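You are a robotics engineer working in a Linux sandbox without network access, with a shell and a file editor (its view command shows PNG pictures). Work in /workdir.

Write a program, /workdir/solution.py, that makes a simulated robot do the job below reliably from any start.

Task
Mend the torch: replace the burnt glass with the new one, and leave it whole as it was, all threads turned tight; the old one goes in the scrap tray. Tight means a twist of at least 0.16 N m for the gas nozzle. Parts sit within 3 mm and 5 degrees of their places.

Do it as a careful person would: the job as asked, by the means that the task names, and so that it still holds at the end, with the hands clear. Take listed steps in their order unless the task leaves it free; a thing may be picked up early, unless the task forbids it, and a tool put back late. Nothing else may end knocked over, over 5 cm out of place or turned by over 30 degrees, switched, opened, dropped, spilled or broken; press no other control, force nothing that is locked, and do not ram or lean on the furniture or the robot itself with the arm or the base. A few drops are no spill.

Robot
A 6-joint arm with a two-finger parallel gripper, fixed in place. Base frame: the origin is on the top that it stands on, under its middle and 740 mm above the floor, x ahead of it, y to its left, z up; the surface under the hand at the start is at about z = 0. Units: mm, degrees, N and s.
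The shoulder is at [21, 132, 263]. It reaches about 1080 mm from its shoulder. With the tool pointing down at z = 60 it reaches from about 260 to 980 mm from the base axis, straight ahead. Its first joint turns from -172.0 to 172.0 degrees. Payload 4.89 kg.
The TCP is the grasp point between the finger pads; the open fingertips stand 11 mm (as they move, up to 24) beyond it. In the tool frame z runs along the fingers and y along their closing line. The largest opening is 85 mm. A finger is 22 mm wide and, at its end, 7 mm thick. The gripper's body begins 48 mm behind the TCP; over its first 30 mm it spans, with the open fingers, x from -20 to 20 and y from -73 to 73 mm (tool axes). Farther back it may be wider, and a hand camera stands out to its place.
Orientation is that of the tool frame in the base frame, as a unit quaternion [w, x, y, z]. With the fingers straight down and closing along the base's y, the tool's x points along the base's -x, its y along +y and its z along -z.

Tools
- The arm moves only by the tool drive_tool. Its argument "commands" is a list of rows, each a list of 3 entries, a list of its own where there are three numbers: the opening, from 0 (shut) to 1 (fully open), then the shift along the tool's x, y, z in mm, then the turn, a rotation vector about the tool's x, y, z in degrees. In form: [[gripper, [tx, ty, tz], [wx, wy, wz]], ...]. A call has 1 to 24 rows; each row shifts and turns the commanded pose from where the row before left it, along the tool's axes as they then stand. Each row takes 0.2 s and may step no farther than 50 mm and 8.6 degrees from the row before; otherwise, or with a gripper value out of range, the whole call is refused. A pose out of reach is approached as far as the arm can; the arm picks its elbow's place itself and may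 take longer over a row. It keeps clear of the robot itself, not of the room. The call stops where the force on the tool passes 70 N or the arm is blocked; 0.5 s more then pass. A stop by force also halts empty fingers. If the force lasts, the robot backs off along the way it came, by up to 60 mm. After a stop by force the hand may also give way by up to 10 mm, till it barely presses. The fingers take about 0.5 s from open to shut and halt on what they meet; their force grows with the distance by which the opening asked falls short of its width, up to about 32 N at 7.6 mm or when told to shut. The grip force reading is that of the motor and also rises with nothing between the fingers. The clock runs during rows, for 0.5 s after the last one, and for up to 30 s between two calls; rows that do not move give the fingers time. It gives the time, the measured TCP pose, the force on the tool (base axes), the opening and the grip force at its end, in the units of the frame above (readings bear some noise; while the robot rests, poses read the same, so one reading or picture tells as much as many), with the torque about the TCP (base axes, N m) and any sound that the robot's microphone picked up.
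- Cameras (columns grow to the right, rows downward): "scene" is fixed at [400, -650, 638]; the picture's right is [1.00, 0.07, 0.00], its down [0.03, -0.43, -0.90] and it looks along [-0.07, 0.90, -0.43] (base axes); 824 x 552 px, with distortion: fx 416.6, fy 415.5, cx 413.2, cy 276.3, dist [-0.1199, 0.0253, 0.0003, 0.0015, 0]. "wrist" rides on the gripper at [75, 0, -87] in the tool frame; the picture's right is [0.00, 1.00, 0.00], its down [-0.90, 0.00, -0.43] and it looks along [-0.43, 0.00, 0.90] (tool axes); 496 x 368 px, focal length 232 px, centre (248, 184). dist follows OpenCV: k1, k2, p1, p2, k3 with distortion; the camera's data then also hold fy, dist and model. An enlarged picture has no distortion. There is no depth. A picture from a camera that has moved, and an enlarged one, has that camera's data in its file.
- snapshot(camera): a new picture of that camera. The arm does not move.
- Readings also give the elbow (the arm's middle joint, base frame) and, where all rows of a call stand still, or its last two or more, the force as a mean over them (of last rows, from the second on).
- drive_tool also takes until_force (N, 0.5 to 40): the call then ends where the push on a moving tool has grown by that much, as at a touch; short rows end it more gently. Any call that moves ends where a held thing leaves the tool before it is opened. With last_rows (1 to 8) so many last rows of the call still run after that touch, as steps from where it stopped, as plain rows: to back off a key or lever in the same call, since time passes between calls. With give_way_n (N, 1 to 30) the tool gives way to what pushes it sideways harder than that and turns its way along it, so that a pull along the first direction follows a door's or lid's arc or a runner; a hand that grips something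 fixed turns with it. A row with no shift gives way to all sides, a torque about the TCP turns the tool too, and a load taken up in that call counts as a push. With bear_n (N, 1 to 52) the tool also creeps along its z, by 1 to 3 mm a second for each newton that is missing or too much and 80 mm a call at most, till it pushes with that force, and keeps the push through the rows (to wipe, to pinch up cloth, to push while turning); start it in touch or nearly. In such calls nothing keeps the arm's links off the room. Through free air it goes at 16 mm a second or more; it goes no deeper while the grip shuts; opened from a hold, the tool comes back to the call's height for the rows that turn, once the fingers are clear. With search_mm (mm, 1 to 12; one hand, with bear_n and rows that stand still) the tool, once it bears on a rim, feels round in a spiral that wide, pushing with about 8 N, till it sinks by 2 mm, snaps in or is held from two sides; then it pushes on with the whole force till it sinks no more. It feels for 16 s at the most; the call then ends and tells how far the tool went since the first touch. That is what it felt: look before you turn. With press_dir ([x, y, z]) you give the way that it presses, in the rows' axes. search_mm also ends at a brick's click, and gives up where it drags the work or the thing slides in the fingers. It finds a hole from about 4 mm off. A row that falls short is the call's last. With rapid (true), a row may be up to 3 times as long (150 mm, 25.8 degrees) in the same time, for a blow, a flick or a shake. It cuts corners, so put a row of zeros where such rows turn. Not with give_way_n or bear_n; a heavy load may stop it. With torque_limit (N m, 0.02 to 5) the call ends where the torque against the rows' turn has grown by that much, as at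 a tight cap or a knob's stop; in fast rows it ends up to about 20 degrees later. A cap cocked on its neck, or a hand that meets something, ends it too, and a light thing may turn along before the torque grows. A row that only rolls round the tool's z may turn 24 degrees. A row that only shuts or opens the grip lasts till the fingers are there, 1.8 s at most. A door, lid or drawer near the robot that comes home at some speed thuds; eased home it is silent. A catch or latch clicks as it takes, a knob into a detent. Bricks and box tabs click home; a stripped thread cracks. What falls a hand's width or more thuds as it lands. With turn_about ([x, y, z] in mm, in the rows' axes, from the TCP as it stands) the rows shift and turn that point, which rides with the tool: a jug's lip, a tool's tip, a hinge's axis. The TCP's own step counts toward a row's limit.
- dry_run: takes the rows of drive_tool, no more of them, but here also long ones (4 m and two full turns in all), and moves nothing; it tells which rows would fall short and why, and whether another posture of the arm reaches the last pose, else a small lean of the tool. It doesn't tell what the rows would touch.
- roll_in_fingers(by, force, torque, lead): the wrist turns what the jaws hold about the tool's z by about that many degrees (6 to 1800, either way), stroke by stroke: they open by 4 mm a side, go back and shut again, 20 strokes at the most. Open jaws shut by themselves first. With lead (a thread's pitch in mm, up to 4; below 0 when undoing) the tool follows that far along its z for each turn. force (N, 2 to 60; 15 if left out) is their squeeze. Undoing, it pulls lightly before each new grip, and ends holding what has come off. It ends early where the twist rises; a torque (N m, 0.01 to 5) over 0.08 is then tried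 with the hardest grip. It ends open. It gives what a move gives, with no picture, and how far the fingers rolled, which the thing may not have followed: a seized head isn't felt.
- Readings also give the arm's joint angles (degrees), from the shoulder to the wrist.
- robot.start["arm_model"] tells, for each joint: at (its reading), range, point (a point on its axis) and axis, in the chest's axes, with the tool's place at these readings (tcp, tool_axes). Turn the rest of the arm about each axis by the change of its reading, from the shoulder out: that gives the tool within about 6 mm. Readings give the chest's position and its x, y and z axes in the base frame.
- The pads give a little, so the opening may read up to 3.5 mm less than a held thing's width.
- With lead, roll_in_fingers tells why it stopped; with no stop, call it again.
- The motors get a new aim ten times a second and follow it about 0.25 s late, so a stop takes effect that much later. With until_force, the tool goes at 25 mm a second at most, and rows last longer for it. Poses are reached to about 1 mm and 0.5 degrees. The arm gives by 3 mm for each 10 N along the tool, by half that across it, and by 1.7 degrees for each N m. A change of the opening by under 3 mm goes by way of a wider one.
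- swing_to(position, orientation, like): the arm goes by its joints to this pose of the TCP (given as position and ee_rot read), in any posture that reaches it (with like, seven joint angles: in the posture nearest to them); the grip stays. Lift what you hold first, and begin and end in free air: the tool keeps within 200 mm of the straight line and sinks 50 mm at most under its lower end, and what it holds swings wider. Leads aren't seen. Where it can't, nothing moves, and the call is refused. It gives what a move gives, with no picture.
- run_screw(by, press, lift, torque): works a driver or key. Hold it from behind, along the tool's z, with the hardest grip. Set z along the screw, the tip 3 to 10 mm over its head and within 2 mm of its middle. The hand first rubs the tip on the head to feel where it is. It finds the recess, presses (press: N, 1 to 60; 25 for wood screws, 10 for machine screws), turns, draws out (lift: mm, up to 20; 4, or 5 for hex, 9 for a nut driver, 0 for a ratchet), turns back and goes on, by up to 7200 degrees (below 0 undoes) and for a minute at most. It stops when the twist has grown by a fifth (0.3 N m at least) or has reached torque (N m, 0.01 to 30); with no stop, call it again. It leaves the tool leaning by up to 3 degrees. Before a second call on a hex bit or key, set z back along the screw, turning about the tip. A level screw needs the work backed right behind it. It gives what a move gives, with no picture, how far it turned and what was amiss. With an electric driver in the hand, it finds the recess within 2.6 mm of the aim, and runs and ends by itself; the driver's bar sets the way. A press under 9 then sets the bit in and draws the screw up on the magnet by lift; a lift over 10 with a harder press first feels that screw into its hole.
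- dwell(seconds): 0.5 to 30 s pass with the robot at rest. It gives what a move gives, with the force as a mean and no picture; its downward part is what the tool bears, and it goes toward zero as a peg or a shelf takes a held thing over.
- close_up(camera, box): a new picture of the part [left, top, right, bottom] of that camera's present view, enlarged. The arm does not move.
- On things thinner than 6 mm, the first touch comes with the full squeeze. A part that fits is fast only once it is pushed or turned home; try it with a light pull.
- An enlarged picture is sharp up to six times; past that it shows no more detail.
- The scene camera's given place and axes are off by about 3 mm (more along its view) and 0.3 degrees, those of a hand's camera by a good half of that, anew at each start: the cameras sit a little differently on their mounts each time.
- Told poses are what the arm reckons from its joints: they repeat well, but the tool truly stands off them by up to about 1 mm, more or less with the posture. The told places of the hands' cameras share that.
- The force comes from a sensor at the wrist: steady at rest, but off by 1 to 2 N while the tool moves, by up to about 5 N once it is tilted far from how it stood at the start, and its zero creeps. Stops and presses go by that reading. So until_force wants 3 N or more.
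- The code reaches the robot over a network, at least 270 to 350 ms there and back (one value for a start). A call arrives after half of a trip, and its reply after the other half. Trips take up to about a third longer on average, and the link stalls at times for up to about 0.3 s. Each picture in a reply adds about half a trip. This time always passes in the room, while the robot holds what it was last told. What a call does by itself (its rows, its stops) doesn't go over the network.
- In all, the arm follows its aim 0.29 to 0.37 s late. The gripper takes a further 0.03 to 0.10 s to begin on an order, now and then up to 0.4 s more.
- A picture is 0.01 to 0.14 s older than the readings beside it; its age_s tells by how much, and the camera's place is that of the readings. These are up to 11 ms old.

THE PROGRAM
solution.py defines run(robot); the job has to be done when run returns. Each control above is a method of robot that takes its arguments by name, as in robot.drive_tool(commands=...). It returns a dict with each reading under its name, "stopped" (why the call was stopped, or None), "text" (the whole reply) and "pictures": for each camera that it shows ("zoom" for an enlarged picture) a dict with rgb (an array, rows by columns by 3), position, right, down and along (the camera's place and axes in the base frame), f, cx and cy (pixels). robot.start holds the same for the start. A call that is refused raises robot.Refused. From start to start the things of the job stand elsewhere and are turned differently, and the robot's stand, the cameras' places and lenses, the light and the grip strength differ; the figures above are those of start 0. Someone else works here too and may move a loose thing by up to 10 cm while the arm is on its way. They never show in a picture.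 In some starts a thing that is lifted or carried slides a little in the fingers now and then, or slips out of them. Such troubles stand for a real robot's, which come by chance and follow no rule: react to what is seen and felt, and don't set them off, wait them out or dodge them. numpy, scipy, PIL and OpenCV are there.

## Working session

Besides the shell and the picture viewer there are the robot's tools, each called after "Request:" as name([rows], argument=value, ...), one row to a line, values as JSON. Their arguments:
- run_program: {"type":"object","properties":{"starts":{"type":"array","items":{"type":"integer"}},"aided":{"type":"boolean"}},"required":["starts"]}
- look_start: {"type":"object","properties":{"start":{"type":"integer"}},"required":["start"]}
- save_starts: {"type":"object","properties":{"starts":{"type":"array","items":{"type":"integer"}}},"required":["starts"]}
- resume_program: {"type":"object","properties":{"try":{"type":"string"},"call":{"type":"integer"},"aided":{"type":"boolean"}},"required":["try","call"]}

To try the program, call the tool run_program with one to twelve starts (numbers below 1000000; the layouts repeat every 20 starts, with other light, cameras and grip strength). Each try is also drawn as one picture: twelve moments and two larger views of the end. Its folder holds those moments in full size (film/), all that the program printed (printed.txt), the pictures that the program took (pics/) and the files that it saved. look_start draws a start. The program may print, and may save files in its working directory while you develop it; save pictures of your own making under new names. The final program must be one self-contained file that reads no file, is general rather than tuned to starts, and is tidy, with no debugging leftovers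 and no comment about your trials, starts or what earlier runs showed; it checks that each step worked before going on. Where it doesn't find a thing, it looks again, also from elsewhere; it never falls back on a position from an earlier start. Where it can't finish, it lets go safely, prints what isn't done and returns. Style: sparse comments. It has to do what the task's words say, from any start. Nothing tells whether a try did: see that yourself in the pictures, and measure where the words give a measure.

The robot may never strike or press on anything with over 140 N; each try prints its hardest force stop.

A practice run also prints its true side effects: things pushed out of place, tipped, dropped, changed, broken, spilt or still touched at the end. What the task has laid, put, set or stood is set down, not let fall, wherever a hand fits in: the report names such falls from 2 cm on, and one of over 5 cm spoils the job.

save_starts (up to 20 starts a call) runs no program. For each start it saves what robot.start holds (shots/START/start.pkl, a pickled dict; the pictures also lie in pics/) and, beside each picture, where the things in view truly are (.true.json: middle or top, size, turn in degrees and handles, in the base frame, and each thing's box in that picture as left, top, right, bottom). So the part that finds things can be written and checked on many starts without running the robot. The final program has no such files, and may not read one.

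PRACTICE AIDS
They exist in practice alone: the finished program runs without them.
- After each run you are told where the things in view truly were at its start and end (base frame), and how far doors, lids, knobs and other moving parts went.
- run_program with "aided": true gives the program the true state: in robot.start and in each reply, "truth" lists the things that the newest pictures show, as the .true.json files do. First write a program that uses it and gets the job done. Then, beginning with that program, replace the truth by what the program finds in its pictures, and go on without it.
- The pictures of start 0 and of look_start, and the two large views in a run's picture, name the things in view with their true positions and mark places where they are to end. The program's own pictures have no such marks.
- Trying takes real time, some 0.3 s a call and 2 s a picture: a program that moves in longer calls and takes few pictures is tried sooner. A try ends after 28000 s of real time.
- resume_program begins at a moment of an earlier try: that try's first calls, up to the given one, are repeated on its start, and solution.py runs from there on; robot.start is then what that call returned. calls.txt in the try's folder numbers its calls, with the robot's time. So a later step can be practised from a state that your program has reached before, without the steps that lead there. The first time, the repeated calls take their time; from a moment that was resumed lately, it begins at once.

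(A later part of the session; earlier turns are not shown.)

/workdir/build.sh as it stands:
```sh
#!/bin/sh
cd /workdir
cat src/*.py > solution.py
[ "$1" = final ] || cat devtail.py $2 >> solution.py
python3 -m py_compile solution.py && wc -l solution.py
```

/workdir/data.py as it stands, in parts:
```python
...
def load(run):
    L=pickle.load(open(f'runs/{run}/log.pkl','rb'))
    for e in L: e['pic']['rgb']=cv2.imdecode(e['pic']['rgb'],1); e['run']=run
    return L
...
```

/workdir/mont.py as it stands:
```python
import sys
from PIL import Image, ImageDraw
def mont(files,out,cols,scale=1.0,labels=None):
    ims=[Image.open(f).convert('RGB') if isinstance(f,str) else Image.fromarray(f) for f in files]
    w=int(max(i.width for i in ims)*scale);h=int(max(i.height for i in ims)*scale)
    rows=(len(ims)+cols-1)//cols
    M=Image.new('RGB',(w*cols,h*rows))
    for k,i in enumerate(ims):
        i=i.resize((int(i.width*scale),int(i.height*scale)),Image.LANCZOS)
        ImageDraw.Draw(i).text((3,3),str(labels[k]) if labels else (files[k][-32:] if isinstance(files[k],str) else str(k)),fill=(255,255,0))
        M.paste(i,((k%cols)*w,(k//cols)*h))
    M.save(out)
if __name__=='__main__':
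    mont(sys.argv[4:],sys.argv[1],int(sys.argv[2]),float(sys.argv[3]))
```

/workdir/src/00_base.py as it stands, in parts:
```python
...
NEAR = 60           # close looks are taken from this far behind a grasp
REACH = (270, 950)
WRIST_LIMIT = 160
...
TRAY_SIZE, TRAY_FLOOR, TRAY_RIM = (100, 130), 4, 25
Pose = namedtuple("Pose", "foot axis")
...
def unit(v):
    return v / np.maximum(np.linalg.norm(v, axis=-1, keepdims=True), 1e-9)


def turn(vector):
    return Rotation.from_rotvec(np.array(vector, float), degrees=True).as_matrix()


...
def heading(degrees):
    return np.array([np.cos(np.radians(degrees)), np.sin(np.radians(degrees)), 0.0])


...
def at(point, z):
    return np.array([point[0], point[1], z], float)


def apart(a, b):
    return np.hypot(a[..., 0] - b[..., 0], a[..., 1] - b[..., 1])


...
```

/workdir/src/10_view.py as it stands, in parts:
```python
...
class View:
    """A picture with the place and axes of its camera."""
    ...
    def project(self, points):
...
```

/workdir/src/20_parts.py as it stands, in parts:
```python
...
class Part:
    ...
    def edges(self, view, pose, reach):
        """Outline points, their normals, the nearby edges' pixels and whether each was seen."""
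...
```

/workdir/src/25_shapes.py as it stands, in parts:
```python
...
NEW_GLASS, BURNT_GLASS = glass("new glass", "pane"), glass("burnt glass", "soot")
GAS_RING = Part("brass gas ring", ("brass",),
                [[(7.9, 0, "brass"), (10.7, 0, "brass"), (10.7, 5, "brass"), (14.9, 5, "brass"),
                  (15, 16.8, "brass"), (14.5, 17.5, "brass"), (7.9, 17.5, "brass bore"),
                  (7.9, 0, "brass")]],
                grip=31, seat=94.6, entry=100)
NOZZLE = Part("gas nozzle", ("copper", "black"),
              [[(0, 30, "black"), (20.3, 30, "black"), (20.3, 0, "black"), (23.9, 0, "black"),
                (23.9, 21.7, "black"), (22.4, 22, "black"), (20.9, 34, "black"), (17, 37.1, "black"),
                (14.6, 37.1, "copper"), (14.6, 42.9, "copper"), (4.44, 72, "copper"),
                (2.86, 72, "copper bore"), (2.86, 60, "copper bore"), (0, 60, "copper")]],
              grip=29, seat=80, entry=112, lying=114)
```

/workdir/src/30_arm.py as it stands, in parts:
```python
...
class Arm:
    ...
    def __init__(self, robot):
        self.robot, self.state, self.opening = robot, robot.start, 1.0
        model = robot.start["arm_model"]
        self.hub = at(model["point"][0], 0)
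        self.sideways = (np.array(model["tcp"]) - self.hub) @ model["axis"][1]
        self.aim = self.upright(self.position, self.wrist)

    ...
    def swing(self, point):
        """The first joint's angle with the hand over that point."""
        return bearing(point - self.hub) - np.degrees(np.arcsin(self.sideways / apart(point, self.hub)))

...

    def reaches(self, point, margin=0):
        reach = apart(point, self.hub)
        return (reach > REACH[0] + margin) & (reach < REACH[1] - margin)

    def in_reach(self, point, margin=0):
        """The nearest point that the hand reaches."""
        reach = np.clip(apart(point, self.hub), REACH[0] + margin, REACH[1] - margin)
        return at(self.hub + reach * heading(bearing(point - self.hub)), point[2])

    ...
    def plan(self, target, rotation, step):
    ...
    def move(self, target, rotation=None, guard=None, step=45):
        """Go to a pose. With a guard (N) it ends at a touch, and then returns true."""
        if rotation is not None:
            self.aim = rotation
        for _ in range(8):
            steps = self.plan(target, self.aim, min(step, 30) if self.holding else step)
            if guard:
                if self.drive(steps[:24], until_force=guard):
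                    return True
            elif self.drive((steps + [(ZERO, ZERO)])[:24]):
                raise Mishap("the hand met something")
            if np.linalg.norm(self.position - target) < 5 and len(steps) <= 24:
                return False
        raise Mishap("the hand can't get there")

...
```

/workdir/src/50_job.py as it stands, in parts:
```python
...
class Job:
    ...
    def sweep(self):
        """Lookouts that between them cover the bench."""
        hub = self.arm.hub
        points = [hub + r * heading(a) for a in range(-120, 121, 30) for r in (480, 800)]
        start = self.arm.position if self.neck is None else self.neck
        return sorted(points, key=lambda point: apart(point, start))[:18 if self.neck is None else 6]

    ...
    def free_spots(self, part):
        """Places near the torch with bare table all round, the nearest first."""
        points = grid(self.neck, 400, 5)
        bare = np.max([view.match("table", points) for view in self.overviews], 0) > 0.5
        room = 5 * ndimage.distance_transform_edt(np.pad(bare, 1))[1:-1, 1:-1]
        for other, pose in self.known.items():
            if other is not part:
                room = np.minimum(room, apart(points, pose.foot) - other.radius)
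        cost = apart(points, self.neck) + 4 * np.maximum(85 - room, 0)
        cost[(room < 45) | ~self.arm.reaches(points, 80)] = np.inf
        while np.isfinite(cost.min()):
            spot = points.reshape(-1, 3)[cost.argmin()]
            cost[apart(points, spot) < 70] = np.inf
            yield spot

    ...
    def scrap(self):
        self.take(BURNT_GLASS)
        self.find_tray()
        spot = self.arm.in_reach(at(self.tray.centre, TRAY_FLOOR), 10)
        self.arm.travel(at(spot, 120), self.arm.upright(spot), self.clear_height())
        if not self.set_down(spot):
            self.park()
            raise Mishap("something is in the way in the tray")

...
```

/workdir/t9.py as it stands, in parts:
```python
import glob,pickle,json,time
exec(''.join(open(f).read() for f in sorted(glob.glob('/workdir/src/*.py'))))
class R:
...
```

```bash
cd /workdir && head -62 runs/013_start0/log.txt | cut -c1-230 | grep -v 'snapshot\|close_up'; grep -n 'reach' runs/013_start15/log.txt | head -4 | cut -c1-400; grep calib runs/013_start15/log.txt
```

```text
2 2.5 survey/look_from/travel/move 5  [575.4, 184.1, 320.2] j7 -0.1 F [-0.2, 0.2, 0.1] Tz 0.0 w 85.2  
    fit 2 gas nozzle [571.7  202.78 115.71] lean 0.1 e 0.84 a 0.79 ([570.0, 205.0, 116.0], 0)
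5 9.8 _run_code/survey/travel/move 18  [571.6, 203.3, 319.8] j7 135.3 F [0.0, 0.0, 0.0] Tz 0.0 w 85.2  
    fit 4 gas nozzle [569.12 205.6  115.13] lean 0.1 e 0.80 a 0.75 ([570.0, 205.0, 116.0], 0)
8 14.9 _run_code/survey/travel/move 13  [569.3, 205.9, 319.6] j7 45.0 F [0.2, -0.1, 0.2] Tz -0.01 w 85.2  
    fit 6 gas nozzle [570.13 203.23 115.44] lean 0.2 e 0.79 a 0.75 ([570.0, 205.0, 116.0], 0)
11 20.0 _run_code/survey/travel/move 13  [569.2, 206.0, 319.9] j7 -45.1 F [0.3, -0.2, 0.0] Tz -0.01 w 85.2  
    fit 8 gas nozzle [572.67 204.27 115.06] lean 0.3 e 0.87 a 0.76 ([570.0, 205.0, 116.0], 0)
14 25.1 _run_code/survey/travel/move 13  [569.1, 206.2, 319.6] j7 -134.6 F [0.0, 0.2, -0.3] Tz 0.0 w 85.2  
    fit 10 gas nozzle [571.71 206.7  115.18] lean 0.3 e 0.82 a 0.78 ([570.0, 205.0, 116.0], 0)
17 28.4 _run_code/survey/travel/move 4  [569.6, 205.4, 185.2] j7 -135.1 F [0.2, 0.2, 0.1] Tz 0.01 w 85.2  
    fit 11 gas nozzle [571.65 206.91 115.38] lean 0.2 e 0.85 a 0.91 ([570.0, 205.0, 116.0], 0)
19 33.0 _run_code/survey/travel/move 13  [569.4, 205.4, 185.0] j7 -45.2 F [0.2, 0.1, -0.2] Tz 0.01 w 85.2  
    fit 12 gas nozzle [572.54 204.81 115.32] lean 0.3 e 0.88 a 0.90 ([570.0, 205.0, 116.0], 0)
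21 37.6 _run_code/survey/travel/move 13  [569.4, 205.3, 184.9] j7 45.4 F [0.0, -0.2, -0.1] Tz 0.0 w 85.2  
    fit 13 gas nozzle [570.38 203.67 115.24] lean 0.2 e 0.79 a 0.89 ([570.0, 205.0, 116.0], 0)
23 42.2 _run_code/survey/travel/move 13  [569.3, 205.4, 185.2] j7 134.6 F [0.0, 0.2, 0.0] Tz -0.01 w 85.2  
    fit 14 gas nozzle [569.45 205.98 115.38] lean 0.1 e 0.76 a 0.89 ([570.0, 205.0, 116.0], 0)
    calib [570.95 205.13 115.96] [ 1.51 -0.15 -0.78] [-0.01  0.08  0.05]
25 45.0 look_from/travel/rise/move 4  [568.4, 205.4, 319.7] j7 135.1 F [-0.3, 0.0, -0.2] Tz -0.02 w 85.2  
26 49.2 find_tray/look_from/travel/move 19  [885.7, 281.1, 319.4] j7 16.1 F [-0.2, 0.1, 0.1] Tz 0.0 w 85.2 {'out of reach, approached as far as the arm can': 'row 16 (row 16: joint 3 at its end (1 is at the shoulder); short by 4.0
27 50.5 find_tray/look_from/travel/move 4  [886.1, 280.9, 319.1] j7 15.1 F [0.0, 0.1, -0.1] Tz 0.01 w 85.2 {'out of reach, approached as far as the arm can': 'row 1 (row 1: joint 3 at its end (1 is at the shoulder); short by 13.0 
28 51.7 find_tray/look_from/travel/move 3  [886.8, 280.7, 318.8] j7 14.6 F [0.0, 0.1, 0.1] Tz 0.01 w 85.2 {'out of reach, approached as far as the arm can': 'row 1 (row 1: joint 3 at its end (1 is at the shoulder); short by 21.0 m
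29 52.9 find_tray/look_from/travel/move 3  [887.6, 280.9, 317.8] j7 14.1 F [0.1, 0.0, -0.2] Tz 0.01 w 85.2 {'out of reach, approached as far as the arm can': 'row 1 (row 1: joint 3 at its end (1 is at the shoulder); short by 21.0 
30 54.1 find_tray/look_from/travel/move 3  [888.3, 281.0, 317.6] j7 13.6 F [0.0, 0.0, -0.1] Tz 0.02 w 85.2 {'out of reach, approached as far as the arm can': 'row 1 (row 1: joint 3 at its end (1 is at the shoulder); short by 20.0 
31 55.3 find_tray/look_from/travel/move 3  [889.2, 281.0, 317.9] j7 12.8 F [-0.2, -0.1, -0.1] Tz 0.02 w 85.2 {'out of reach, approached as far as the arm can': 'row 1 (row 1: joint 3 at its end (1 is at the shoulder); short by 20.
32 56.6 find_tray/look_from/travel/move 3  [889.7, 281.0, 317.5] j7 12.3 F [-0.3, -0.1, 0.0] Tz 0.01 w 85.2 {'out of reach, approached as far as the arm can': 'row 1 (row 1: joint 3 at its end (1 is at the shoulder); short by 20.0
33 57.8 find_tray/look_from/travel/move 3  [891.1, 281.1, 317.6] j7 11.8 F [0.0, 0.2, 0.0] Tz 0.0 w 85.2 {'out of reach, approached as far as the arm can': 'row 1 (row 1: joint 3 at its end (1 is at the shoulder); short by 19.0 mm
34 59.0 find_tray/look_from/travel/move 3  [891.8, 281.2, 316.9] j7 11.3 F [-0.1, -0.1, -0.1] Tz 0.0 w 85.2 {'out of reach, approached as far as the arm can': 'row 1 (row 1: joint 3 at its end (1 is at the shoulder); short by 19.0
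35 60.2 find_tray/look_from/travel/move 3  [892.4, 280.9, 316.8] j7 10.7 F [-0.1, 0.0, -0.1] Tz 0.0 w 85.2 {'out of reach, approached as far as the arm can': 'row 1 (row 1: joint 3 at its end (1 is at the shoulder); short by 18.0 
36 61.5 find_tray/look_from/travel/move 3  [893.4, 281.2, 316.7] j7 9.9 F [0.0, 0.1, -0.4] Tz 0.01 w 85.2 {'out of reach, approached as far as the arm can': 'row 1 (row 1: joint 3 at its end (1 is at the shoulder); short by 18.0 m
37 62.7 find_tray/look_from/travel/move 3  [894.0, 282.1, 315.5] j7 9.5 F [-0.1, 0.0, -0.3] Tz 0.01 w 85.2 {'out of reach, approached as far as the arm can': 'row 1 (row 1: joint 3 at its end (1 is at the shoulder); short by 17.0 
38 63.9 find_tray/look_from/travel/move 3  [894.9, 282.1, 315.3] j7 8.9 F [0.0, 0.0, -0.4] Tz 0.01 w 85.2 {'out of reach, approached as far as the arm can': 'row 1 (row 1: joint 3 at its end (1 is at the shoulder); short by 17.0 m
39 65.1 find_tray/look_from/travel/move 3  [895.7, 282.3, 315.4] j7 8.4 F [-0.3, -0.1, -0.5] Tz 0.01 w 85.2 {'out of reach, approached as far as the arm can': 'row 1 (row 1: joint 3 at its end (1 is at the shoulder); short by 17.0
40 66.3 find_tray/look_from/travel/move 3  [896.7, 282.2, 315.0] j7 7.9 F [-0.1, -0.4, -0.4] Tz 0.0 w 85.2 {'out of reach, approached as far as the arm can': 'row 1 (row 1: joint 3 at its end (1 is at the shoulder); short by 16.0 
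41 67.6 find_tray/look_from/travel/move 3  [896.7, 282.2, 314.9] j7 7.4 F [-0.3, -0.2, -0.2] Tz 0.01 w 85.2 {'out of reach, approached as far as the arm can': 'row 1 (row 1: joint 3 at its end (1 is at the shoulder); short by 16.0
42 69.2 look_from/travel/rise/move 3  [895.2, 281.2, 315.7] j7 4.6 F [0.1, -0.2, -0.3] Tz 0.01 w 85.2  
43 70.4 find_tray/look_from/travel/move 2  [895.2, 281.3, 315.8] j7 4.1 F [0.2, 0.0, -0.1] Tz 0.02 w 85.2 {'out of reach, approached as far as the arm can': 'row 1 (row 1: joint 3 at its end (1 is at the shoulder); short by 34.0 m
44 71.6 find_tray/look_from/travel/move 2  [895.9, 281.3, 316.0] j7 4.1 F [0.0, 0.0, -0.2] Tz 0.0 w 85.2 {'out of reach, approached as far as the arm can': 'row 1 (row 1: joint 3 at its end (1 is at the shoulder); short by 34.0 mm
45 72.8 find_tray/look_from/travel/move 2  [895.9, 281.3, 315.9] j7 4.1 F [0.1, 0.1, -0.5] Tz -0.01 w 85.2 {'out of reach, approached as far as the arm can': 'row 1 (row 1: joint 3 at its end (1 is at the shoulder); short by 34.0 
46 74.1 find_tray/look_from/travel/move 2  [896.8, 281.4, 315.2] j7 3.6 F [-0.2, 0.2, 0.1] Tz -0.01 w 85.2 {'out of reach, approached as far as the arm can': 'row 1 (row 1: joint 3 at its end (1 is at the shoulder); short by 34.0 
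47 75.3 find_tray/look_from/travel/move 2  [897.5, 281.3, 315.1] j7 3.6 F [-0.1, 0.4, 0.2] Tz -0.01 w 85.2 {'out of reach, approached as far as the arm can': 'row 1 (row 1: joint 3 at its end (1 is at the shoulder); short by 33.0 
48 76.5 find_tray/look_from/travel/move 2  [897.6, 281.3, 315.1] j7 3.6 F [-0.2, 0.3, 0.2] Tz 0.0 w 85.2 {'out of reach, approached as far as the arm can': 'row 1 (row 1: joint 3 at its end (1 is at the shoulder); short by 32.0 mm
49 77.7 find_tray/look_from/travel/move 2  [898.2, 281.4, 314.9] j7 3.1 F [0.1, 0.2, -0.2] Tz 0.0 w 85.2 {'out of reach, approached as far as the arm can': 'row 1 (row 1: joint 3 at its end (1 is at the shoulder); short by 32.0 mm
50 79.0 find_tray/look_from/travel/move 2  [898.2, 281.4, 314.9] j7 3.1 F [0.2, 0.2, 0.0] Tz 0.01 w 85.2 {'out of reach, approached as far as the arm can': 'row 1 (row 1: joint 3 at its end (1 is at the shoulder); short by 32.0 mm
51 80.2 look_from/travel/rise/move 2  [897.3, 281.5, 315.0] j7 2.7 F [0.0, 0.0, -0.2] Tz 0.01 w 85.2 {'out of reach, approached as far as the arm can': 'row 1 (row 1: joint 3 at its end (1 is at the shoulder); short by 5.0 mm and 
52 81.4 look_from/travel/rise/move 2  [896.4, 281.3, 316.2] j7 2.2 F [0.3, -0.2, -0.3] Tz 0.01 w 85.2 {'out of reach, approached as far as the arm can': 'row 1 (row 1: joint 3 at its end (1 is at the shoulder); short by 5.0 mm and
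43:31 65.9 find_tray/look_from/travel/move 18  [255.7, -849.3, 319.8] j7 24.0 F [0.1, 0.6, 0.5] Tz 0.0 w 85.3 {'out of reach, approached as far as the arm can': 'row 15 (row 15: joint 3 at its end (1 is at the shoulder); short by 22.0 mm and 8.0 degrees)'} 
44:32 67.1 find_tray/look_from/travel/move 4  [255.2, -850.8, 319.5] j7 22.9 F [-0.1, 0.5, 0.2] Tz 0.0 w 85.3 {'out of reach, approached as far as the arm can': 'row 1 (row 1: joint 3 at its end (1 is at the shoulder); short by 19.0 mm and 7.0 degrees)'} 
45:33 68.3 find_tray/look_from/travel/move 4  [254.1, -852.1, 318.3] j7 22.0 F [-0.2, 0.8, 0.0] Tz -0.02 w 85.3 {'out of reach, approached as far as the arm can': 'row 1 (row 1: joint 3 at its end (1 is at the shoulder); short by 19.0 mm and 6.0 degrees)'} 
46:34 69.5 find_tray/look_from/travel/move 4  [253.9, -852.8, 317.9] j7 21.1 F [0.8, 1.4, -1.0] Tz -0.02 w 85.3 {'out of reach, approached as far as the arm can': 'row 1 (row 1: joint 3 at its end (1 is at the shoulder); short by 18.0 mm and 6.0 degrees)'} 
    calib [ 255.08 -569.84  116.06] [ 1.92 -0.63  0.64] [-0.18 -0.03 -0.02]
```

```bash
cd /workdir && python3 - <<'E'
p='/workdir/src/30_arm.py';s=open(p).read()
s=s.replace('''        self.hub = at(model["point"][0], 0)
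        self.sideways = (np.array(model["tcp"]) - self.hub) @ model["axis"][1]
''','''        joints, tcp = np.array(model["point"]), np.array(model["tcp"])
        self.hub = joints[0] + robot.start["chest position"]
        self.sideways = (tcp - joints[0]) @ model["axis"][1]
        self.span = np.linalg.norm(joints[3] - joints[0]) + np.linalg.norm(joints[4] - joints[3])
        self.link, self.tool = apart(joints[5], joints[6]), joints[5, 2] - tcp[2]
''')
s=s.replace('''    def reaches(self''','''    def leant(self, point, rotation):
        """The rotation, leant outward as far as it takes to reach the point."""
        ahead = self.link + np.sqrt(self.span ** 2 - (point[2] + self.tool - self.hub[2]) ** 2)
        lacking = apart(point, self.hub) - np.hypot(ahead, self.sideways) + 12
        lean = np.degrees(np.arcsin(np.clip(lacking / self.tool, 0, 0.6)))
        return turn(heading(self.swing(point) - 90) * lean) @ rotation

    def reaches(self''')
s=s.replace('self.plan(target, self.aim, min','self.plan(target, self.leant(target, self.aim), min')
s=s.replace('''        for _ in range(8):
            steps = self.plan''','''        for _ in range(6):
            steps = self.plan''')
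open(p,'w').write(s)
p='/workdir/src/00_base.py';s=open(p).read()
s=s.replace('REACH = (270, 950)','REACH = (260, 980)')
open(p,'w').write(s)
p='/workdir/src/50_job.py';s=open(p).read()
s=s.replace('''        spot = self.arm.in_reach(at(self.tray.centre, TRAY_FLOOR), 10)
''','''        spot = at(self.tray.centre, TRAY_FLOOR)
        inward = self.arm.in_reach(spot, 90) - spot
        spot += unit(inward) * min(np.linalg.norm(inward), 15)
''')
s=s.replace('self.arm.reaches(points, 80)','self.arm.reaches(points, 100)')
s=s.replace('points = [hub + r * heading(a)','points = [at(hub, 0) + r * heading(a)')
open(p,'w').write(s)
E
./build.sh dev; cat > lg.sh <<'E'
#!/bin/sh
# compact log
grep -v 'snapshot\|close_up' runs/$1/log.txt | sed "s/_run_code\///; s/{'until_force': /{uf /; s/STOP the force on the tool changed by as much.*/TOUCH/" | cut -c1-${2:-190}
E
chmod +x lg.sh
```

```text
1076 solution.py
```

Request:
run_program(starts=[0,15], aided=true)

```text
start 0: the program ran to its end; ended at 290 s after 154 calls; force stops 0; side effects: none; picture: runs/014_start0/film.png
truly, at the start (base frame, mm): new glass middle [322.0, 162.0, 9.0], turned -28.0 degrees; gas nozzle middle [570.0, 205.0, 116.0], turned 0.0 degrees; scrap top [928.0, 248.0, 4.0], turned -28.0 degrees; leaflet middle [577.0, 426.0, 133.0], turned 0.0 degrees
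truly, at the end (base frame, mm): new glass middle [571.0, 205.0, 91.0], turned -27.0 degrees; brass gas ring middle [430.0, 130.0, 9.0], turned -9.0 degrees; gas nozzle middle [570.0, 64.0, 36.0], turned -143.0 degrees; burnt glass middle [916.0, 244.0, 13.0], turned -1.0 degrees; scrap top [928.0, 248.0, 4.0], turned -28.0 degrees; scrap tray middle [928.0, 248.0, 13.0], turned -28.0 degrees; leaflet middle [577.0, 426.0, 133.0], turned 0.0 degrees
Stopped: the brass gas ring has toppled. Not done: fitting the gas ring, screwing the gas nozzle on.
calls 154 pics 53 real 365

start 15: the program ran to its end; ended at 246 s after 131 calls; force stops 0; side effects: lh burnt was dropped, not set down; picture: runs/014_start15/film.png
truly, at the start (base frame, mm): new glass middle [278.0, -259.0, 9.0], turned 49.0 degrees; gas nozzle middle [255.0, -570.0, 116.0], turned -90.0 degrees; scrap top [278.0, -924.0, 4.0], turned -91.0 degrees
truly, at the end (base frame, mm): new glass middle [278.0, -259.0, 9.0], turned 49.0 degrees; brass gas ring middle [175.0, -430.0, 9.0], turned -99.0 degrees; gas nozzle middle [115.0, -570.0, 36.0], turned 128.0 degrees; burnt glass middle [177.0, -568.0, 15.0], turned -90.0 degrees; scrap top [278.0, -924.0, 4.0], turned -91.0 degrees; leaflet middle [480.0, -515.0, 133.0], turned -95.0 degrees; scrap tray middle [278.0, -924.0, 13.0], turned -91.0 degrees
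While putting the burnt glass in the scrap tray: the part slipped out of the fingers.
Stopped: the burnt glass has toppled. Not done: putting the burnt glass in the scrap tray, fitting the new glass, fitting the gas ring, screwing the gas nozzle on.
calls 131 pics 42 real 277
```

```bash
cd /workdir && ./lg.sh 014_start0 170 | tail -n +20 | sed 's/ F \[.*\] Tz/ Tz/' | head -120
```

```text
25 45.5 look_from/travel/rise/move 5  [568.3, 205.8, 320.4] j7 134.9 Tz -0.01 w 85.2  
26 50.6 find_tray/look_from/travel/move 20  [932.9, 285.0, 320.3] j7 0.3 Tz 0.04 w 85.2  
28 54.1 find/inspect/travel/move 10  [569.9, 205.1, 200.3] j7 -0.2 Tz 0.0 w 85.2  
29 55.5 find/inspect/travel/move 2  [571.0, 205.1, 168.4] j7 -0.1 Tz 0.02 w 85.2  
    fit 16 gas nozzle [570.74 205.42 115.93] lean 0.3 e 0.76 a 0.88 ([570.0, 205.0, 116.0], 0)
31 58.1 take_off/take/grasp/grip 2  [570.9, 205.1, 168.4] j7 0.4 Tz 0.01 w 65.2  
32 59.6 take_off/take/grasp/move 2  [570.9, 205.2, 142.0] j7 -0.2 Tz -0.01 w 65.2  
33 62.0 take_off/take/grasp/move 7 {uf 6} [570.9, 205.2, 108.1] j7 -0.1 Tz 0.0 w 65.2  
    fit 17 gas nozzle [571.24 205.84 115.01] lean 0.7 e 0.55 a 0.96 ([570.0, 205.0, 116.0], 0)
35 65.2 take_off/take/grasp/grip 2  [570.8, 205.5, 108.5] j7 -0.2 Tz 0.01 w 48.0  
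36 68.2 take_off/take/unscrew/roll 8 {'torque_limit': 0.9} [570.4, 205.5, 109.2] j7 -160.0 Tz -0.04 w 46.8  
37 69.7 take_off/take/unscrew/move 5 {uf 6} [570.4, 205.5, 109.3] j7 -160.0 Tz 0.01 w 46.8 {'stopped in row 3': "the force on the tool changed by as m
38 71.3 take/unscrew/regrip/grip 2  [570.4, 205.4, 109.2] j7 -160.3 Tz 0.0 w 65.2  
39 75.3 take/unscrew/regrip/roll 15  [570.4, 205.4, 108.9] j7 160.2 Tz 0.01 w 65.2  
40 77.3 take/unscrew/regrip/settle 5  [571.1, 204.7, 109.2] j7 160.0 Tz 0.02 w 65.2  
41 79.4 take/unscrew/regrip/settle 5  [570.8, 205.5, 108.6] j7 160.3 Tz 0.0 w 65.2  
42 81.4 take/unscrew/regrip/settle 5  [570.8, 205.2, 109.0] j7 160.2 Tz 0.02 w 65.2  
43 83.7 take/unscrew/regrip/grip 2  [570.8, 205.7, 109.5] j7 160.2 Tz 0.0 w 48.0  
44 87.7 take_off/take/unscrew/roll 15 {'torque_limit': 0.9} [570.9, 205.5, 110.9] j7 -160.0 Tz -0.03 w 48.0  
45 89.3 take_off/take/unscrew/move 5 {uf 6} [570.9, 205.5, 110.9] j7 -160.0 Tz 0.04 w 48.0 {'stopped in row 4': "the force on the tool changed by as mu
46 91.0 take/unscrew/regrip/grip 2  [570.8, 205.5, 110.9] j7 -159.9 Tz 0.0 w 65.6  
47 95.0 take/unscrew/regrip/roll 15  [570.6, 205.0, 111.4] j7 159.7 Tz -0.02 w 65.6  
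48 97.3 take/unscrew/regrip/grip 2  [570.3, 205.3, 111.7] j7 159.6 Tz 0.0 w 48.0  
49 101.3 take_off/take/unscrew/roll 15 {'torque_limit': 0.9} [570.3, 205.3, 112.8] j7 -159.9 Tz -0.02 w 48.0  
50 102.9 take_off/take/unscrew/move 5 {uf 6} [570.3, 205.3, 112.8] j7 -160.2 Tz 0.02 w 48.0 {'stopped in row 4': "the force on the tool changed by as m
51 104.5 take/unscrew/regrip/grip 2  [570.4, 204.6, 112.7] j7 -159.7 Tz 0.0 w 65.6  
52 108.5 take/unscrew/regrip/roll 15  [570.9, 204.6, 112.5] j7 159.9 Tz -0.01 w 65.6  
53 110.6 take/unscrew/regrip/settle 5  [570.7, 205.1, 111.8] j7 159.9 Tz 0.0 w 65.6  
54 112.2 take/unscrew/regrip/grip 2  [570.7, 205.3, 112.1] j7 159.9 Tz -0.01 w 46.8  
55 116.2 take_off/take/unscrew/roll 15 {'torque_limit': 0.9} [570.7, 205.7, 113.3] j7 -160.1 Tz -0.02 w 46.8  
56 118.2 take_off/take/unscrew/move 5 {uf 6} [570.5, 205.6, 121.1] j7 -160.1 Tz -0.03 w 46.8  
57 120.3 take_off/take/rise/move 1 {uf 10} [570.2, 205.6, 147.7] j7 -160.1 Tz 0.0 w 46.8  
58 121.7 take_off/take/rise/move 2  [571.3, 205.8, 165.7] j7 -159.8 Tz -0.02 w 46.8  
59 127.6 take_off/park/travel/move 24  [570.2, 64.5, 166.4] j7 -0.3 Tz -0.01 w 46.8  
    fit 19 gas nozzle [570.33  64.52 173.34] lean 0.1 e 0.60 a 0.95 ([569.0, 64.0, 174.0], 0)
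    fit 19 gas nozzle [570.33  64.52 173.31] lean 0.2 e 0.62 a 0.95 ([569.0, 64.0, 174.0], 0)
62 134.9 take_off/park/set_down/move 5  [570.1, 65.4, 63.7] j7 0.1 Tz 0.0 w 46.8  
63 137.1 take_off/park/set_down/move 1 {uf 5} [570.3, 64.8, 36.7] j7 0.1 Tz 0.02 w 46.8  
64 139.6 take_off/park/set_down/move 10 {uf 4} [570.5, 64.7, 28.8] j7 -0.2 Tz 0.01 w 46.8 {'stopped in row 8': "the force on the tool changed by as muc
65 141.2 park/set_down/let_go/grip 2  [570.5, 64.7, 28.7] j7 -0.2 Tz 0.01 w 65.2  
66 142.9 park/set_down/rise/move 3  [570.4, 64.6, 88.8] j7 0.1 Tz -0.02 w 65.2  
67 144.7 inspect/travel/rise/move 4  [570.4, 64.8, 200.5] j7 -0.4 Tz -0.03 w 65.2  
68 146.7 find/inspect/travel/move 5  [571.4, 205.4, 198.9] j7 0.4 Tz 0.0 w 65.2  
69 148.1 find/inspect/travel/move 2  [570.4, 204.2, 186.3] j7 -0.2 Tz 0.01 w 65.2  
    fit 20 brass gas ring [570.75 205.18 103.83] lean 0.3 e 0.89 a 0.96 ([570.0, 205.0, 103.0], 0)
71 150.6 take_off/take/grasp/grip 2  [570.4, 204.2, 186.3] j7 -0.2 Tz 0.01 w 47.2  
72 152.0 take_off/take/grasp/move 2  [570.7, 206.3, 157.3] j7 -0.2 Tz 0.0 w 47.2  
73 154.4 take_off/take/grasp/move 7 {uf 6} [571.2, 204.4, 125.3] j7 0.1 Tz 0.0 w 47.2  
    fit 21 brass gas ring [570.68 205.56 102.76] lean 0.3 e 0.84 a 0.96 ([570.0, 205.0, 103.0], 0)
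75 157.5 take_off/take/grasp/grip 2  [571.3, 204.3, 125.8] j7 0.1 Tz 0.0 w 29.6  
76 159.0 take_off/take/rise/move 1 {uf 10} [571.3, 204.3, 137.3] j7 0.1 Tz -0.02 w 29.6  
77 160.4 take_off/take/rise/move 2  [570.8, 204.4, 156.5] j7 -0.4 Tz -0.02 w 29.6  
78 162.9 take_off/park/travel/move 7  [431.1, 130.7, 156.0] j7 0.5 Tz -0.01 w 29.6  
    fit 23 brass gas ring [430.66 130.66 133.08] lean 0.5 e 0.86 a 0.97 ([430.0, 131.0, 133.0], 0)
81 166.1 take_off/park/set_down/move 4  [431.1, 129.8, 66.5] j7 -0.2 Tz 0.0 w 29.6  
82 168.2 take_off/park/set_down/move 1 {uf 5} [431.3, 129.8, 38.2] j7 -0.2 Tz 0.02 w 29.6  
83 170.6 take_off/park/set_down/move 9 {uf 4} [430.9, 129.6, 31.4] j7 0.3 Tz 0.0 w 29.6 {'stopped in row 8': "the force on the tool changed by as much a
84 172.2 park/set_down/let_go/grip 2  [430.9, 129.6, 31.3] j7 0.3 Tz -0.01 w 46.8  
85 173.8 park/set_down/rise/move 3  [431.3, 129.9, 91.5] j7 -0.3 Tz -0.01 w 46.8  
86 175.6 inspect/travel/rise/move 4  [430.8, 129.9, 200.4] j7 0.0 Tz -0.02 w 46.8  
87 177.7 find/inspect/travel/move 5  [570.9, 205.0, 199.6] j7 0.1 Tz -0.01 w 46.8  
88 179.1 find/inspect/travel/move 2  [570.9, 204.8, 174.7] j7 0.1 Tz 0.0 w 46.8  
    fit 24 burnt glass [570.58 204.5   91.05] lean 0.6 e 0.81 a 0.86 ([570.0, 204.0, 91.0], 0)
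90 181.4 scrap/take/grasp/grip 2  [570.9, 204.8, 174.8] j7 0.1 Tz 0.01 w 46.8  
91 182.8 scrap/take/grasp/move 2  [570.6, 204.5, 146.4] j7 -0.2 Tz 0.01 w 46.8  
92 185.2 scrap/take/grasp/move 7 {uf 6} [570.1, 205.4, 114.3] j7 0.1 Tz 0.0 w 46.8  
    fit 25 burnt glass [570.49 204.59  90.44] lean 0.3 e 0.77 a 0.86 ([570.0, 204.0, 91.0], 0)
94 187.6 scrap/take/grasp/grip 2  [570.1, 205.5, 114.3] j7 0.1 Tz 0.01 w 29.6  
95 189.2 scrap/take/rise/move 1 {uf 10} [570.1, 205.6, 127.0] j7 0.1 Tz 0.0 w 29.6  
96 190.6 scrap/take/rise/move 2  [570.3, 205.4, 144.9] j7 0.1 Tz -0.01 w 29.6  
97 192.2 look_from/travel/rise/move 3  [571.0, 205.8, 199.8] j7 -0.3 Tz -0.01 w 29.6  
98 196.0 find_tray/look_from/travel/move 14  [927.4, 248.0, 199.2] j7 -0.2 Tz 0.0 w 29.6  
100 198.5 scrap/travel/move 4  [915.7, 244.6, 120.5] j7 0.1 Tz 0.02 w 29.6  
    fit 27 burnt glass [916.01 244.58  96.57] lean 0.5 e 0.57 a 0.86 ([916.0, 244.0, 98.0], 0)
    fit 27 burnt glass [916.   244.57  96.58] lean 0.5 e 0.57 a 0.86 ([916.0, 244.0, 98.0], 0)
102 203.1 scrap/set_down/move 3  [915.5, 245.1, 71.7] j7 0.2 Tz 0.01 w 29.6  
103 205.2 scrap/set_down/move 1 {uf 5} [915.3, 245.1, 44.1] j7 0.2 Tz 0.01 w 29.6  
104 207.9 scrap/set_down/move 9 {uf 4} [915.5, 245.1, 36.0] j7 -0.3 Tz 0.0 w 29.6 {'stopped in row 9': "the force on the tool changed by as much as was 
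105 209.5 scrap/set_down/let_go/grip 2  [915.5, 245.1, 36.0] j7 -0.3 Tz 0.01 w 46.4  
106 211.2 scrap/set_down/rise/move 3  [915.1, 245.2, 95.8] j7 -0.3 Tz -0.01 w 46.4  
107 213.4 look_from/travel/rise/move 6  [915.1, 246.6, 320.4] j7 0.4 Tz 0.0 w 46.4  
108 217.4 find/look_from/travel/move 15  [329.8, 152.4, 319.4] j7 -0.4 Tz -0.01 w 46.4  
    fit 29 new glass [324.48 162.51   9.61] lean 10.4 e 0.94 a 0.98 ([322.0, 162.0, 9.0], 0)
111 222.0 find/inspect/travel/move 7  [323.9, 161.4, 93.7] j7 -0.1 Tz 0.01 w 46.4  
    fit 30 new glass [322.72 162.1    9.21] lean 0.1 e 0.92 a 0.93 ([322.0, 162.0, 9.0], 0)
113 224.2 fit_in/take/grasp/move 2  [322.5, 162.3, 64.3] j7 -0.4 Tz 0.01 w 46.4  
114 226.6 fit_in/take/grasp/move 7 {uf 6} [323.2, 162.4, 33.4] j7 -0.4 Tz 0.01 w 46.4  
    fit 31 new glass [322.6  162.41   8.89] lean 0.2 e 0.88 a 0.93 ([322.0, 162.0, 9.0], 0)
116 229.2 fit_in/take/grasp/grip 2  [323.2, 162.5, 33.4] j7 0.0 Tz 0.0 w 30.0  
117 231.3 fit_in/take/rise/move 5  [322.2, 162.6, 145.1] j7 0.0 Tz -0.01 w 30.0  
118 234.3 fit_in/travel/move 10  [571.1, 205.5, 145.7] j7 -0.1 Tz 0.0 w 30.0  
    fit 32 new glass [570.43 205.36 121.38] lean 0.2 e 0.90 a 0.94 ([570.0, 205.0, 122.0], 0)
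120 236.5 fit_in/insert/move 2  [571.1, 205.7, 128.8] j7 -0.1 Tz 0.0 w 30.0  
    fit 33 new glass [570.39 205.57 104.54] lean 0.3 e 0.88 a 0.95 ([570.0, 205.0, 105.0], 0)
122 239.2 fit_in/insert/settle 5  [571.5, 204.8, 128.4] j7 -0.2 Tz 0.01 w 30.0  
123 241.2 fit_in/insert/settle 5  [571.3, 205.3, 127.9] j7 0.4 Tz 0.0 w 30.0  
124 245.4 fit_in/insert/move 17 {uf 4} [571.3, 205.3, 115.2] j7 -0.1 Tz 0.01 w 30.0 {'stopped in row 17': "the force on the tool changed by as much as 
125 247.1 fit_in/let_go/grip 2  [571.3, 205.3, 115.1] j7 -0.1 Tz 0.0 w 46.8  
126 248.7 fit_in/inspect/travel/move 3  [571.4, 204.6, 174.0] j7 0.0 Tz -0.01 w 46.8  
    fit 34 new glass [570.81 205.17  91.02] lean 0.2 e 0.81 a 0.98 ([571.0, 205.0, 91.0], 0)
128 251.5 look_from/travel/rise/move 5  [571.1, 204.9, 320.5] j7 -0.1 Tz -0.02 w 46.8  
129 253.5 find/look_from/travel/move 5  [431.4, 128.9, 320.3] j7 -0.1 Tz -0.01 w 46.8  
    fit 36 brass gas ring [434.51 129.06   0.6 ] lean 12.4 e 0.84 a 0.99 ([430.0, 130.0, 9.0], 0)
    fit 37 brass gas ring [475.59 353.49  16.64] lean 83.5 e 0.20 a 0.25 ([430.0, 130.0, 9.0], 0)
    fit 38 brass gas ring [415.63 343.5  102.47] lean 11.4 e 0.22 a 0.03 ([430.0, 130.0, 9.0], 0)
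    fit 39 brass gas ring [634.49 379.33  16.36] lean 51.4 e 0.31 a 0.36 ([430.0, 130.0, 9.0], 0)
    fit 40 brass gas ring [785.46 209.97  15.79] lean 107.5 e 0.50 a 0.69 ([430.0, 130.0, 9.0], 0)
137 264.1 find/look_from/travel/move 5  [559.9, 209.8, 320.1] j7 0.2 Tz 0.01 w 46.8  
    fit 43 brass gas ring [428.06 124.11  -3.24] lean 13.9 e 0.83 a 1.00 ([430.0, 130.0, 9.0], 0)
    fit 44 brass gas ring [479.52 349.93  24.04] lean 82.8 e 0.23 a 0.20 ([430.0, 130.0, 9.0], 0)
    fit 45 brass gas ring [631.57 371.42  13.6 ] lean 116.2 e 0.31 a 0.39 ([430.0, 130.0, 9.0], 0)
    fit 46 brass gas ring [466.18 351.28  17.94] lean 66.1 e 0.35 a 0.21 ([430.0, 130.0, 9.0], 0)
    fit 47 brass gas ring [750.97 205.94  14.21] lean 90.0 e 0.30 a 0.52 ([430.0, 130.0, 9.0], 0)
144 274.7 find/look_from/travel/move 6  [745.3, 244.2, 319.3] j7 -0.4 Tz 0.0 w 46.8  
    fit 49 brass gas ring [735.43 204.91  20.01] lean 83.1 e 0.53 a 0.94 ([430.0, 130.0, 9.0], 0)
147 278.2 find/look_from/travel/move 2  [734.8, 205.0, 320.1] j7 0.0 Tz -0.01 w 46.8  
    fit 51 brass gas ring [735.94 206.8   23.38] lean 99.7 e 0.52 a 0.98 ([430.0, 130.0, 9.0], 0)
150 283.9 find/inspect/travel/move 13  [736.1, 206.7, 200.3] j7 -90.2 Tz -0.01 w 46.8  
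151 285.7 find/inspect/travel/move 4  [735.9, 206.8, 105.3] j7 -89.6 Tz 0.01 w 46.8  
    fit 52 brass gas ring [729.92 207.16  30.54] lean 92.8 e 0.56 a 0.92 ([430.0, 130.0, 9.0], 0)
```

```bash
cd /workdir && ./lg.sh 014_start15 210 | tail -n 26; cat > show.py <<'E'
import sys,pickle,glob
exec(''.join(open(f).read() for f in sorted(glob.glob('/workdir/src/*.py'))))
from mont import mont
PARTS={p.name:p for p in(NEW_GLASS,BURNT_GLASS,GAS_RING,NOZZLE)}
def logs(run):
    L=pickle.load(open(f'runs/{run}/log.pkl','rb'))
    for e in L: e['pic']['rgb']=cv2.imdecode(e['pic']['rgb'],1)
    return L
def view(e): return View(e['pic'],e['origin'],e['axes'])
def draw(e,fits=None):
    v=view(e);im=e['pic']['rgb'].copy()
    for name,pose,ed,ar in (e['fits'] if fits is None else fits)[-1:]:
        P,n,t,seen=PARTS[name].edges(v,Pose(*pose),2)
        for q,s in zip(v.project(P),seen): cv2.circle(im,tuple(q.round().astype(int).tolist()),1,(0,255,0) if s else (255,0,255),-1)
    return cv2.resize(im,(496,368)) if im.shape[1]!=496 else im
if __name__=='__main__':
    L=logs(sys.argv[1]);ks=[k for a in sys.argv[3:] for k in (range(len(L))[slice(*[int(x) if x else None for x in a.split(':')])] if ':' in a else [int(a)%len(L)])]
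    sc=float(sys.argv[2])
    mont([draw(L[k]) for k in ks],'v/a.png',int(1500/496/sc),sc,['%d %s %s'%(k,L[k]['tag'][-22:],' '.join('%.2f'%x for x in L[k]['fits'][-1][2:]) if L[k]['fits'] else '') for k in ks])
E
python3 show.py 014_start0 0.75 -2 -1; cp v/a.png v/b.png; python3 show.py 014_start15 0.75 -6:; python3 mont.py v/a.png 1 1 v/b.png v/a.png
```

```text
104 205.2 park/set_down/let_go/grip 2  [174.9, -430.4, 30.9] j7 0.1 F [-0.1, -0.1, 0.1] Tz 0.01 w 46.8  
105 206.8 park/set_down/rise/move 3  [175.0, -430.0, 91.0] j7 0.1 F [0.2, 0.9, 0.0] Tz 0.0 w 46.8  
106 208.6 inspect/travel/rise/move 4  [175.0, -430.2, 200.1] j7 0.1 F [-0.2, 0.8, -0.8] Tz 0.0 w 46.8  
107 210.6 find/inspect/travel/move 5  [254.6, -569.7, 198.9] j7 0.0 F [0.0, 0.6, -0.1] Tz -0.01 w 46.8  
108 212.0 find/inspect/travel/move 2  [254.5, -570.2, 175.1] j7 0.2 F [0.5, 0.1, 1.3] Tz 0.0 w 46.8  
    fit 34 burnt glass [ 255.22 -569.59   91.5 ] lean 0.2 e 0.81 a 0.87 ([256.0, -570.0, 91.0], 0)
110 214.2 scrap/take/grasp/grip 2  [254.6, -570.1, 175.1] j7 0.2 F [0.4, 0.3, 1.1] Tz -0.01 w 46.8  
111 215.6 scrap/take/grasp/move 2  [255.2, -570.1, 147.1] j7 0.1 F [0.9, 1.0, 0.4] Tz 0.01 w 46.8  
112 218.0 scrap/take/grasp/move 7 {uf 6} [255.4, -570.1, 114.8] j7 0.1 F [0.5, 0.7, 0.6] Tz 0.0 w 46.8  
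    fit 35 burnt glass [ 255.25 -569.35   90.88] lean 0.4 e 0.74 a 0.84 ([256.0, -570.0, 91.0], 0)
114 220.9 scrap/take/grasp/grip 2  [255.4, -570.2, 114.9] j7 0.1 F [0.5, 1.6, 0.7] Tz 0.0 w 29.5  
115 222.4 scrap/take/rise/move 1 {uf 10} [255.4, -570.1, 126.6] j7 0.1 F [0.6, 1.1, -0.9] Tz -0.02 w 29.5  
116 223.8 scrap/take/rise/move 2  [255.4, -570.0, 144.7] j7 -0.4 F [0.6, -0.2, -0.5] Tz 0.0 w 29.5  
117 226.0 look_from/travel/rise/move 3  [255.4, -570.1, 200.4] j7 0.3 F [0.3, 0.2, -0.3] Tz -0.01 w 0.0 {'heard': 'thud', 'stopped in row 3': 'the held thing left the tool; the commanded pose is now the measure
118 227.6 free_hand/let_go/grip 2  [255.4, -570.0, 200.4] j7 0.3 F [0.5, 0.5, -0.2] Tz -0.01 w 46.4  
119 229.2 _run_module_as_main/free_hand/grip 2  [255.4, -570.0, 200.4] j7 0.3 F [0.0, 0.3, -0.1] Tz 0.0 w 65.5  
120 230.8 find/inspect/travel/move 3  [254.5, -569.0, 259.9] j7 0.1 F [0.1, 0.6, -0.1] Tz 0.0 w 65.5  
    fit 36 burnt glass [ 257.12 -567.12  185.3 ] lean 13.1 e 0.08 a 0.00 ([177.0, -568.0, 15.0], 90)
122 233.0 find/look_from/travel/move 3  [255.4, -569.0, 319.9] j7 0.2 F [0.1, 0.3, -1.2] Tz -0.01 w 65.5  
    fit 38 burnt glass [ 176.8  -568.1    14.41] lean 89.8 e 0.80 a 0.86 ([177.0, -568.0, 15.0], 90)
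125 236.5 find/look_from/travel/move 3  [177.0, -568.5, 320.6] j7 -0.3 F [1.4, 0.6, -0.3] Tz -0.01 w 65.5  
    fit 40 burnt glass [ 177.16 -568.19   14.68] lean 90.8 e 0.99 a 0.92 ([177.0, -568.0, 15.0], 90)
128 241.8 find/inspect/travel/move 11  [177.2, -568.9, 199.6] j7 -75.7 F [0.3, 0.4, -0.4] Tz 0.01 w 65.5  
129 243.5 find/inspect/travel/move 4  [177.6, -567.8, 98.0] j7 -75.6 F [-0.3, 1.1, 0.4] Tz 0.02 w 65.5  
    fit 41 burnt glass [ 177.22 -568.01   14.85] lean 89.8 e 0.74 a 0.78 ([177.0, -568.0, 15.0], 90)
131 246.0 free_hand/rise/move 4  [177.4, -567.7, 199.8] j7 -76.0 F [0.0, 0.4, -0.2] Tz 0.0 w 65.5  
```

```bash
cd /workdir && python3 show.py 014_start0 0.75 36 43 29 52; cp v/a.png v/b.png; python3 show.py 014_start15 0.75 37 38 40 41; python3 mont.py v/a.png 1 1 v/b.png v/a.png; grep -n "^117 " runs/014_start15/log.txt; grep -B1 -A3 '^ *117' runs/014_start15/calls.txt | cut -c1-300
```

```text
137:117 226.0 look_from/travel/rise/move 3  [255.4, -570.1, 200.4] j7 0.3 F [0.3, 0.2, -0.3] Tz -0.01 w 0.0 {'heard': 'thud', 'stopped in row 3': 'the held thing left the tool; the commanded pose is now the measured one'} STOP stopped in row 3: the held thing left the tool; the commanded pose is 
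116 223.8 s drive_tool
117 226.0 s drive_tool
118 227.6 s drive_tool
119 229.2 s drive_tool
120 230.8 s drive_tool
```

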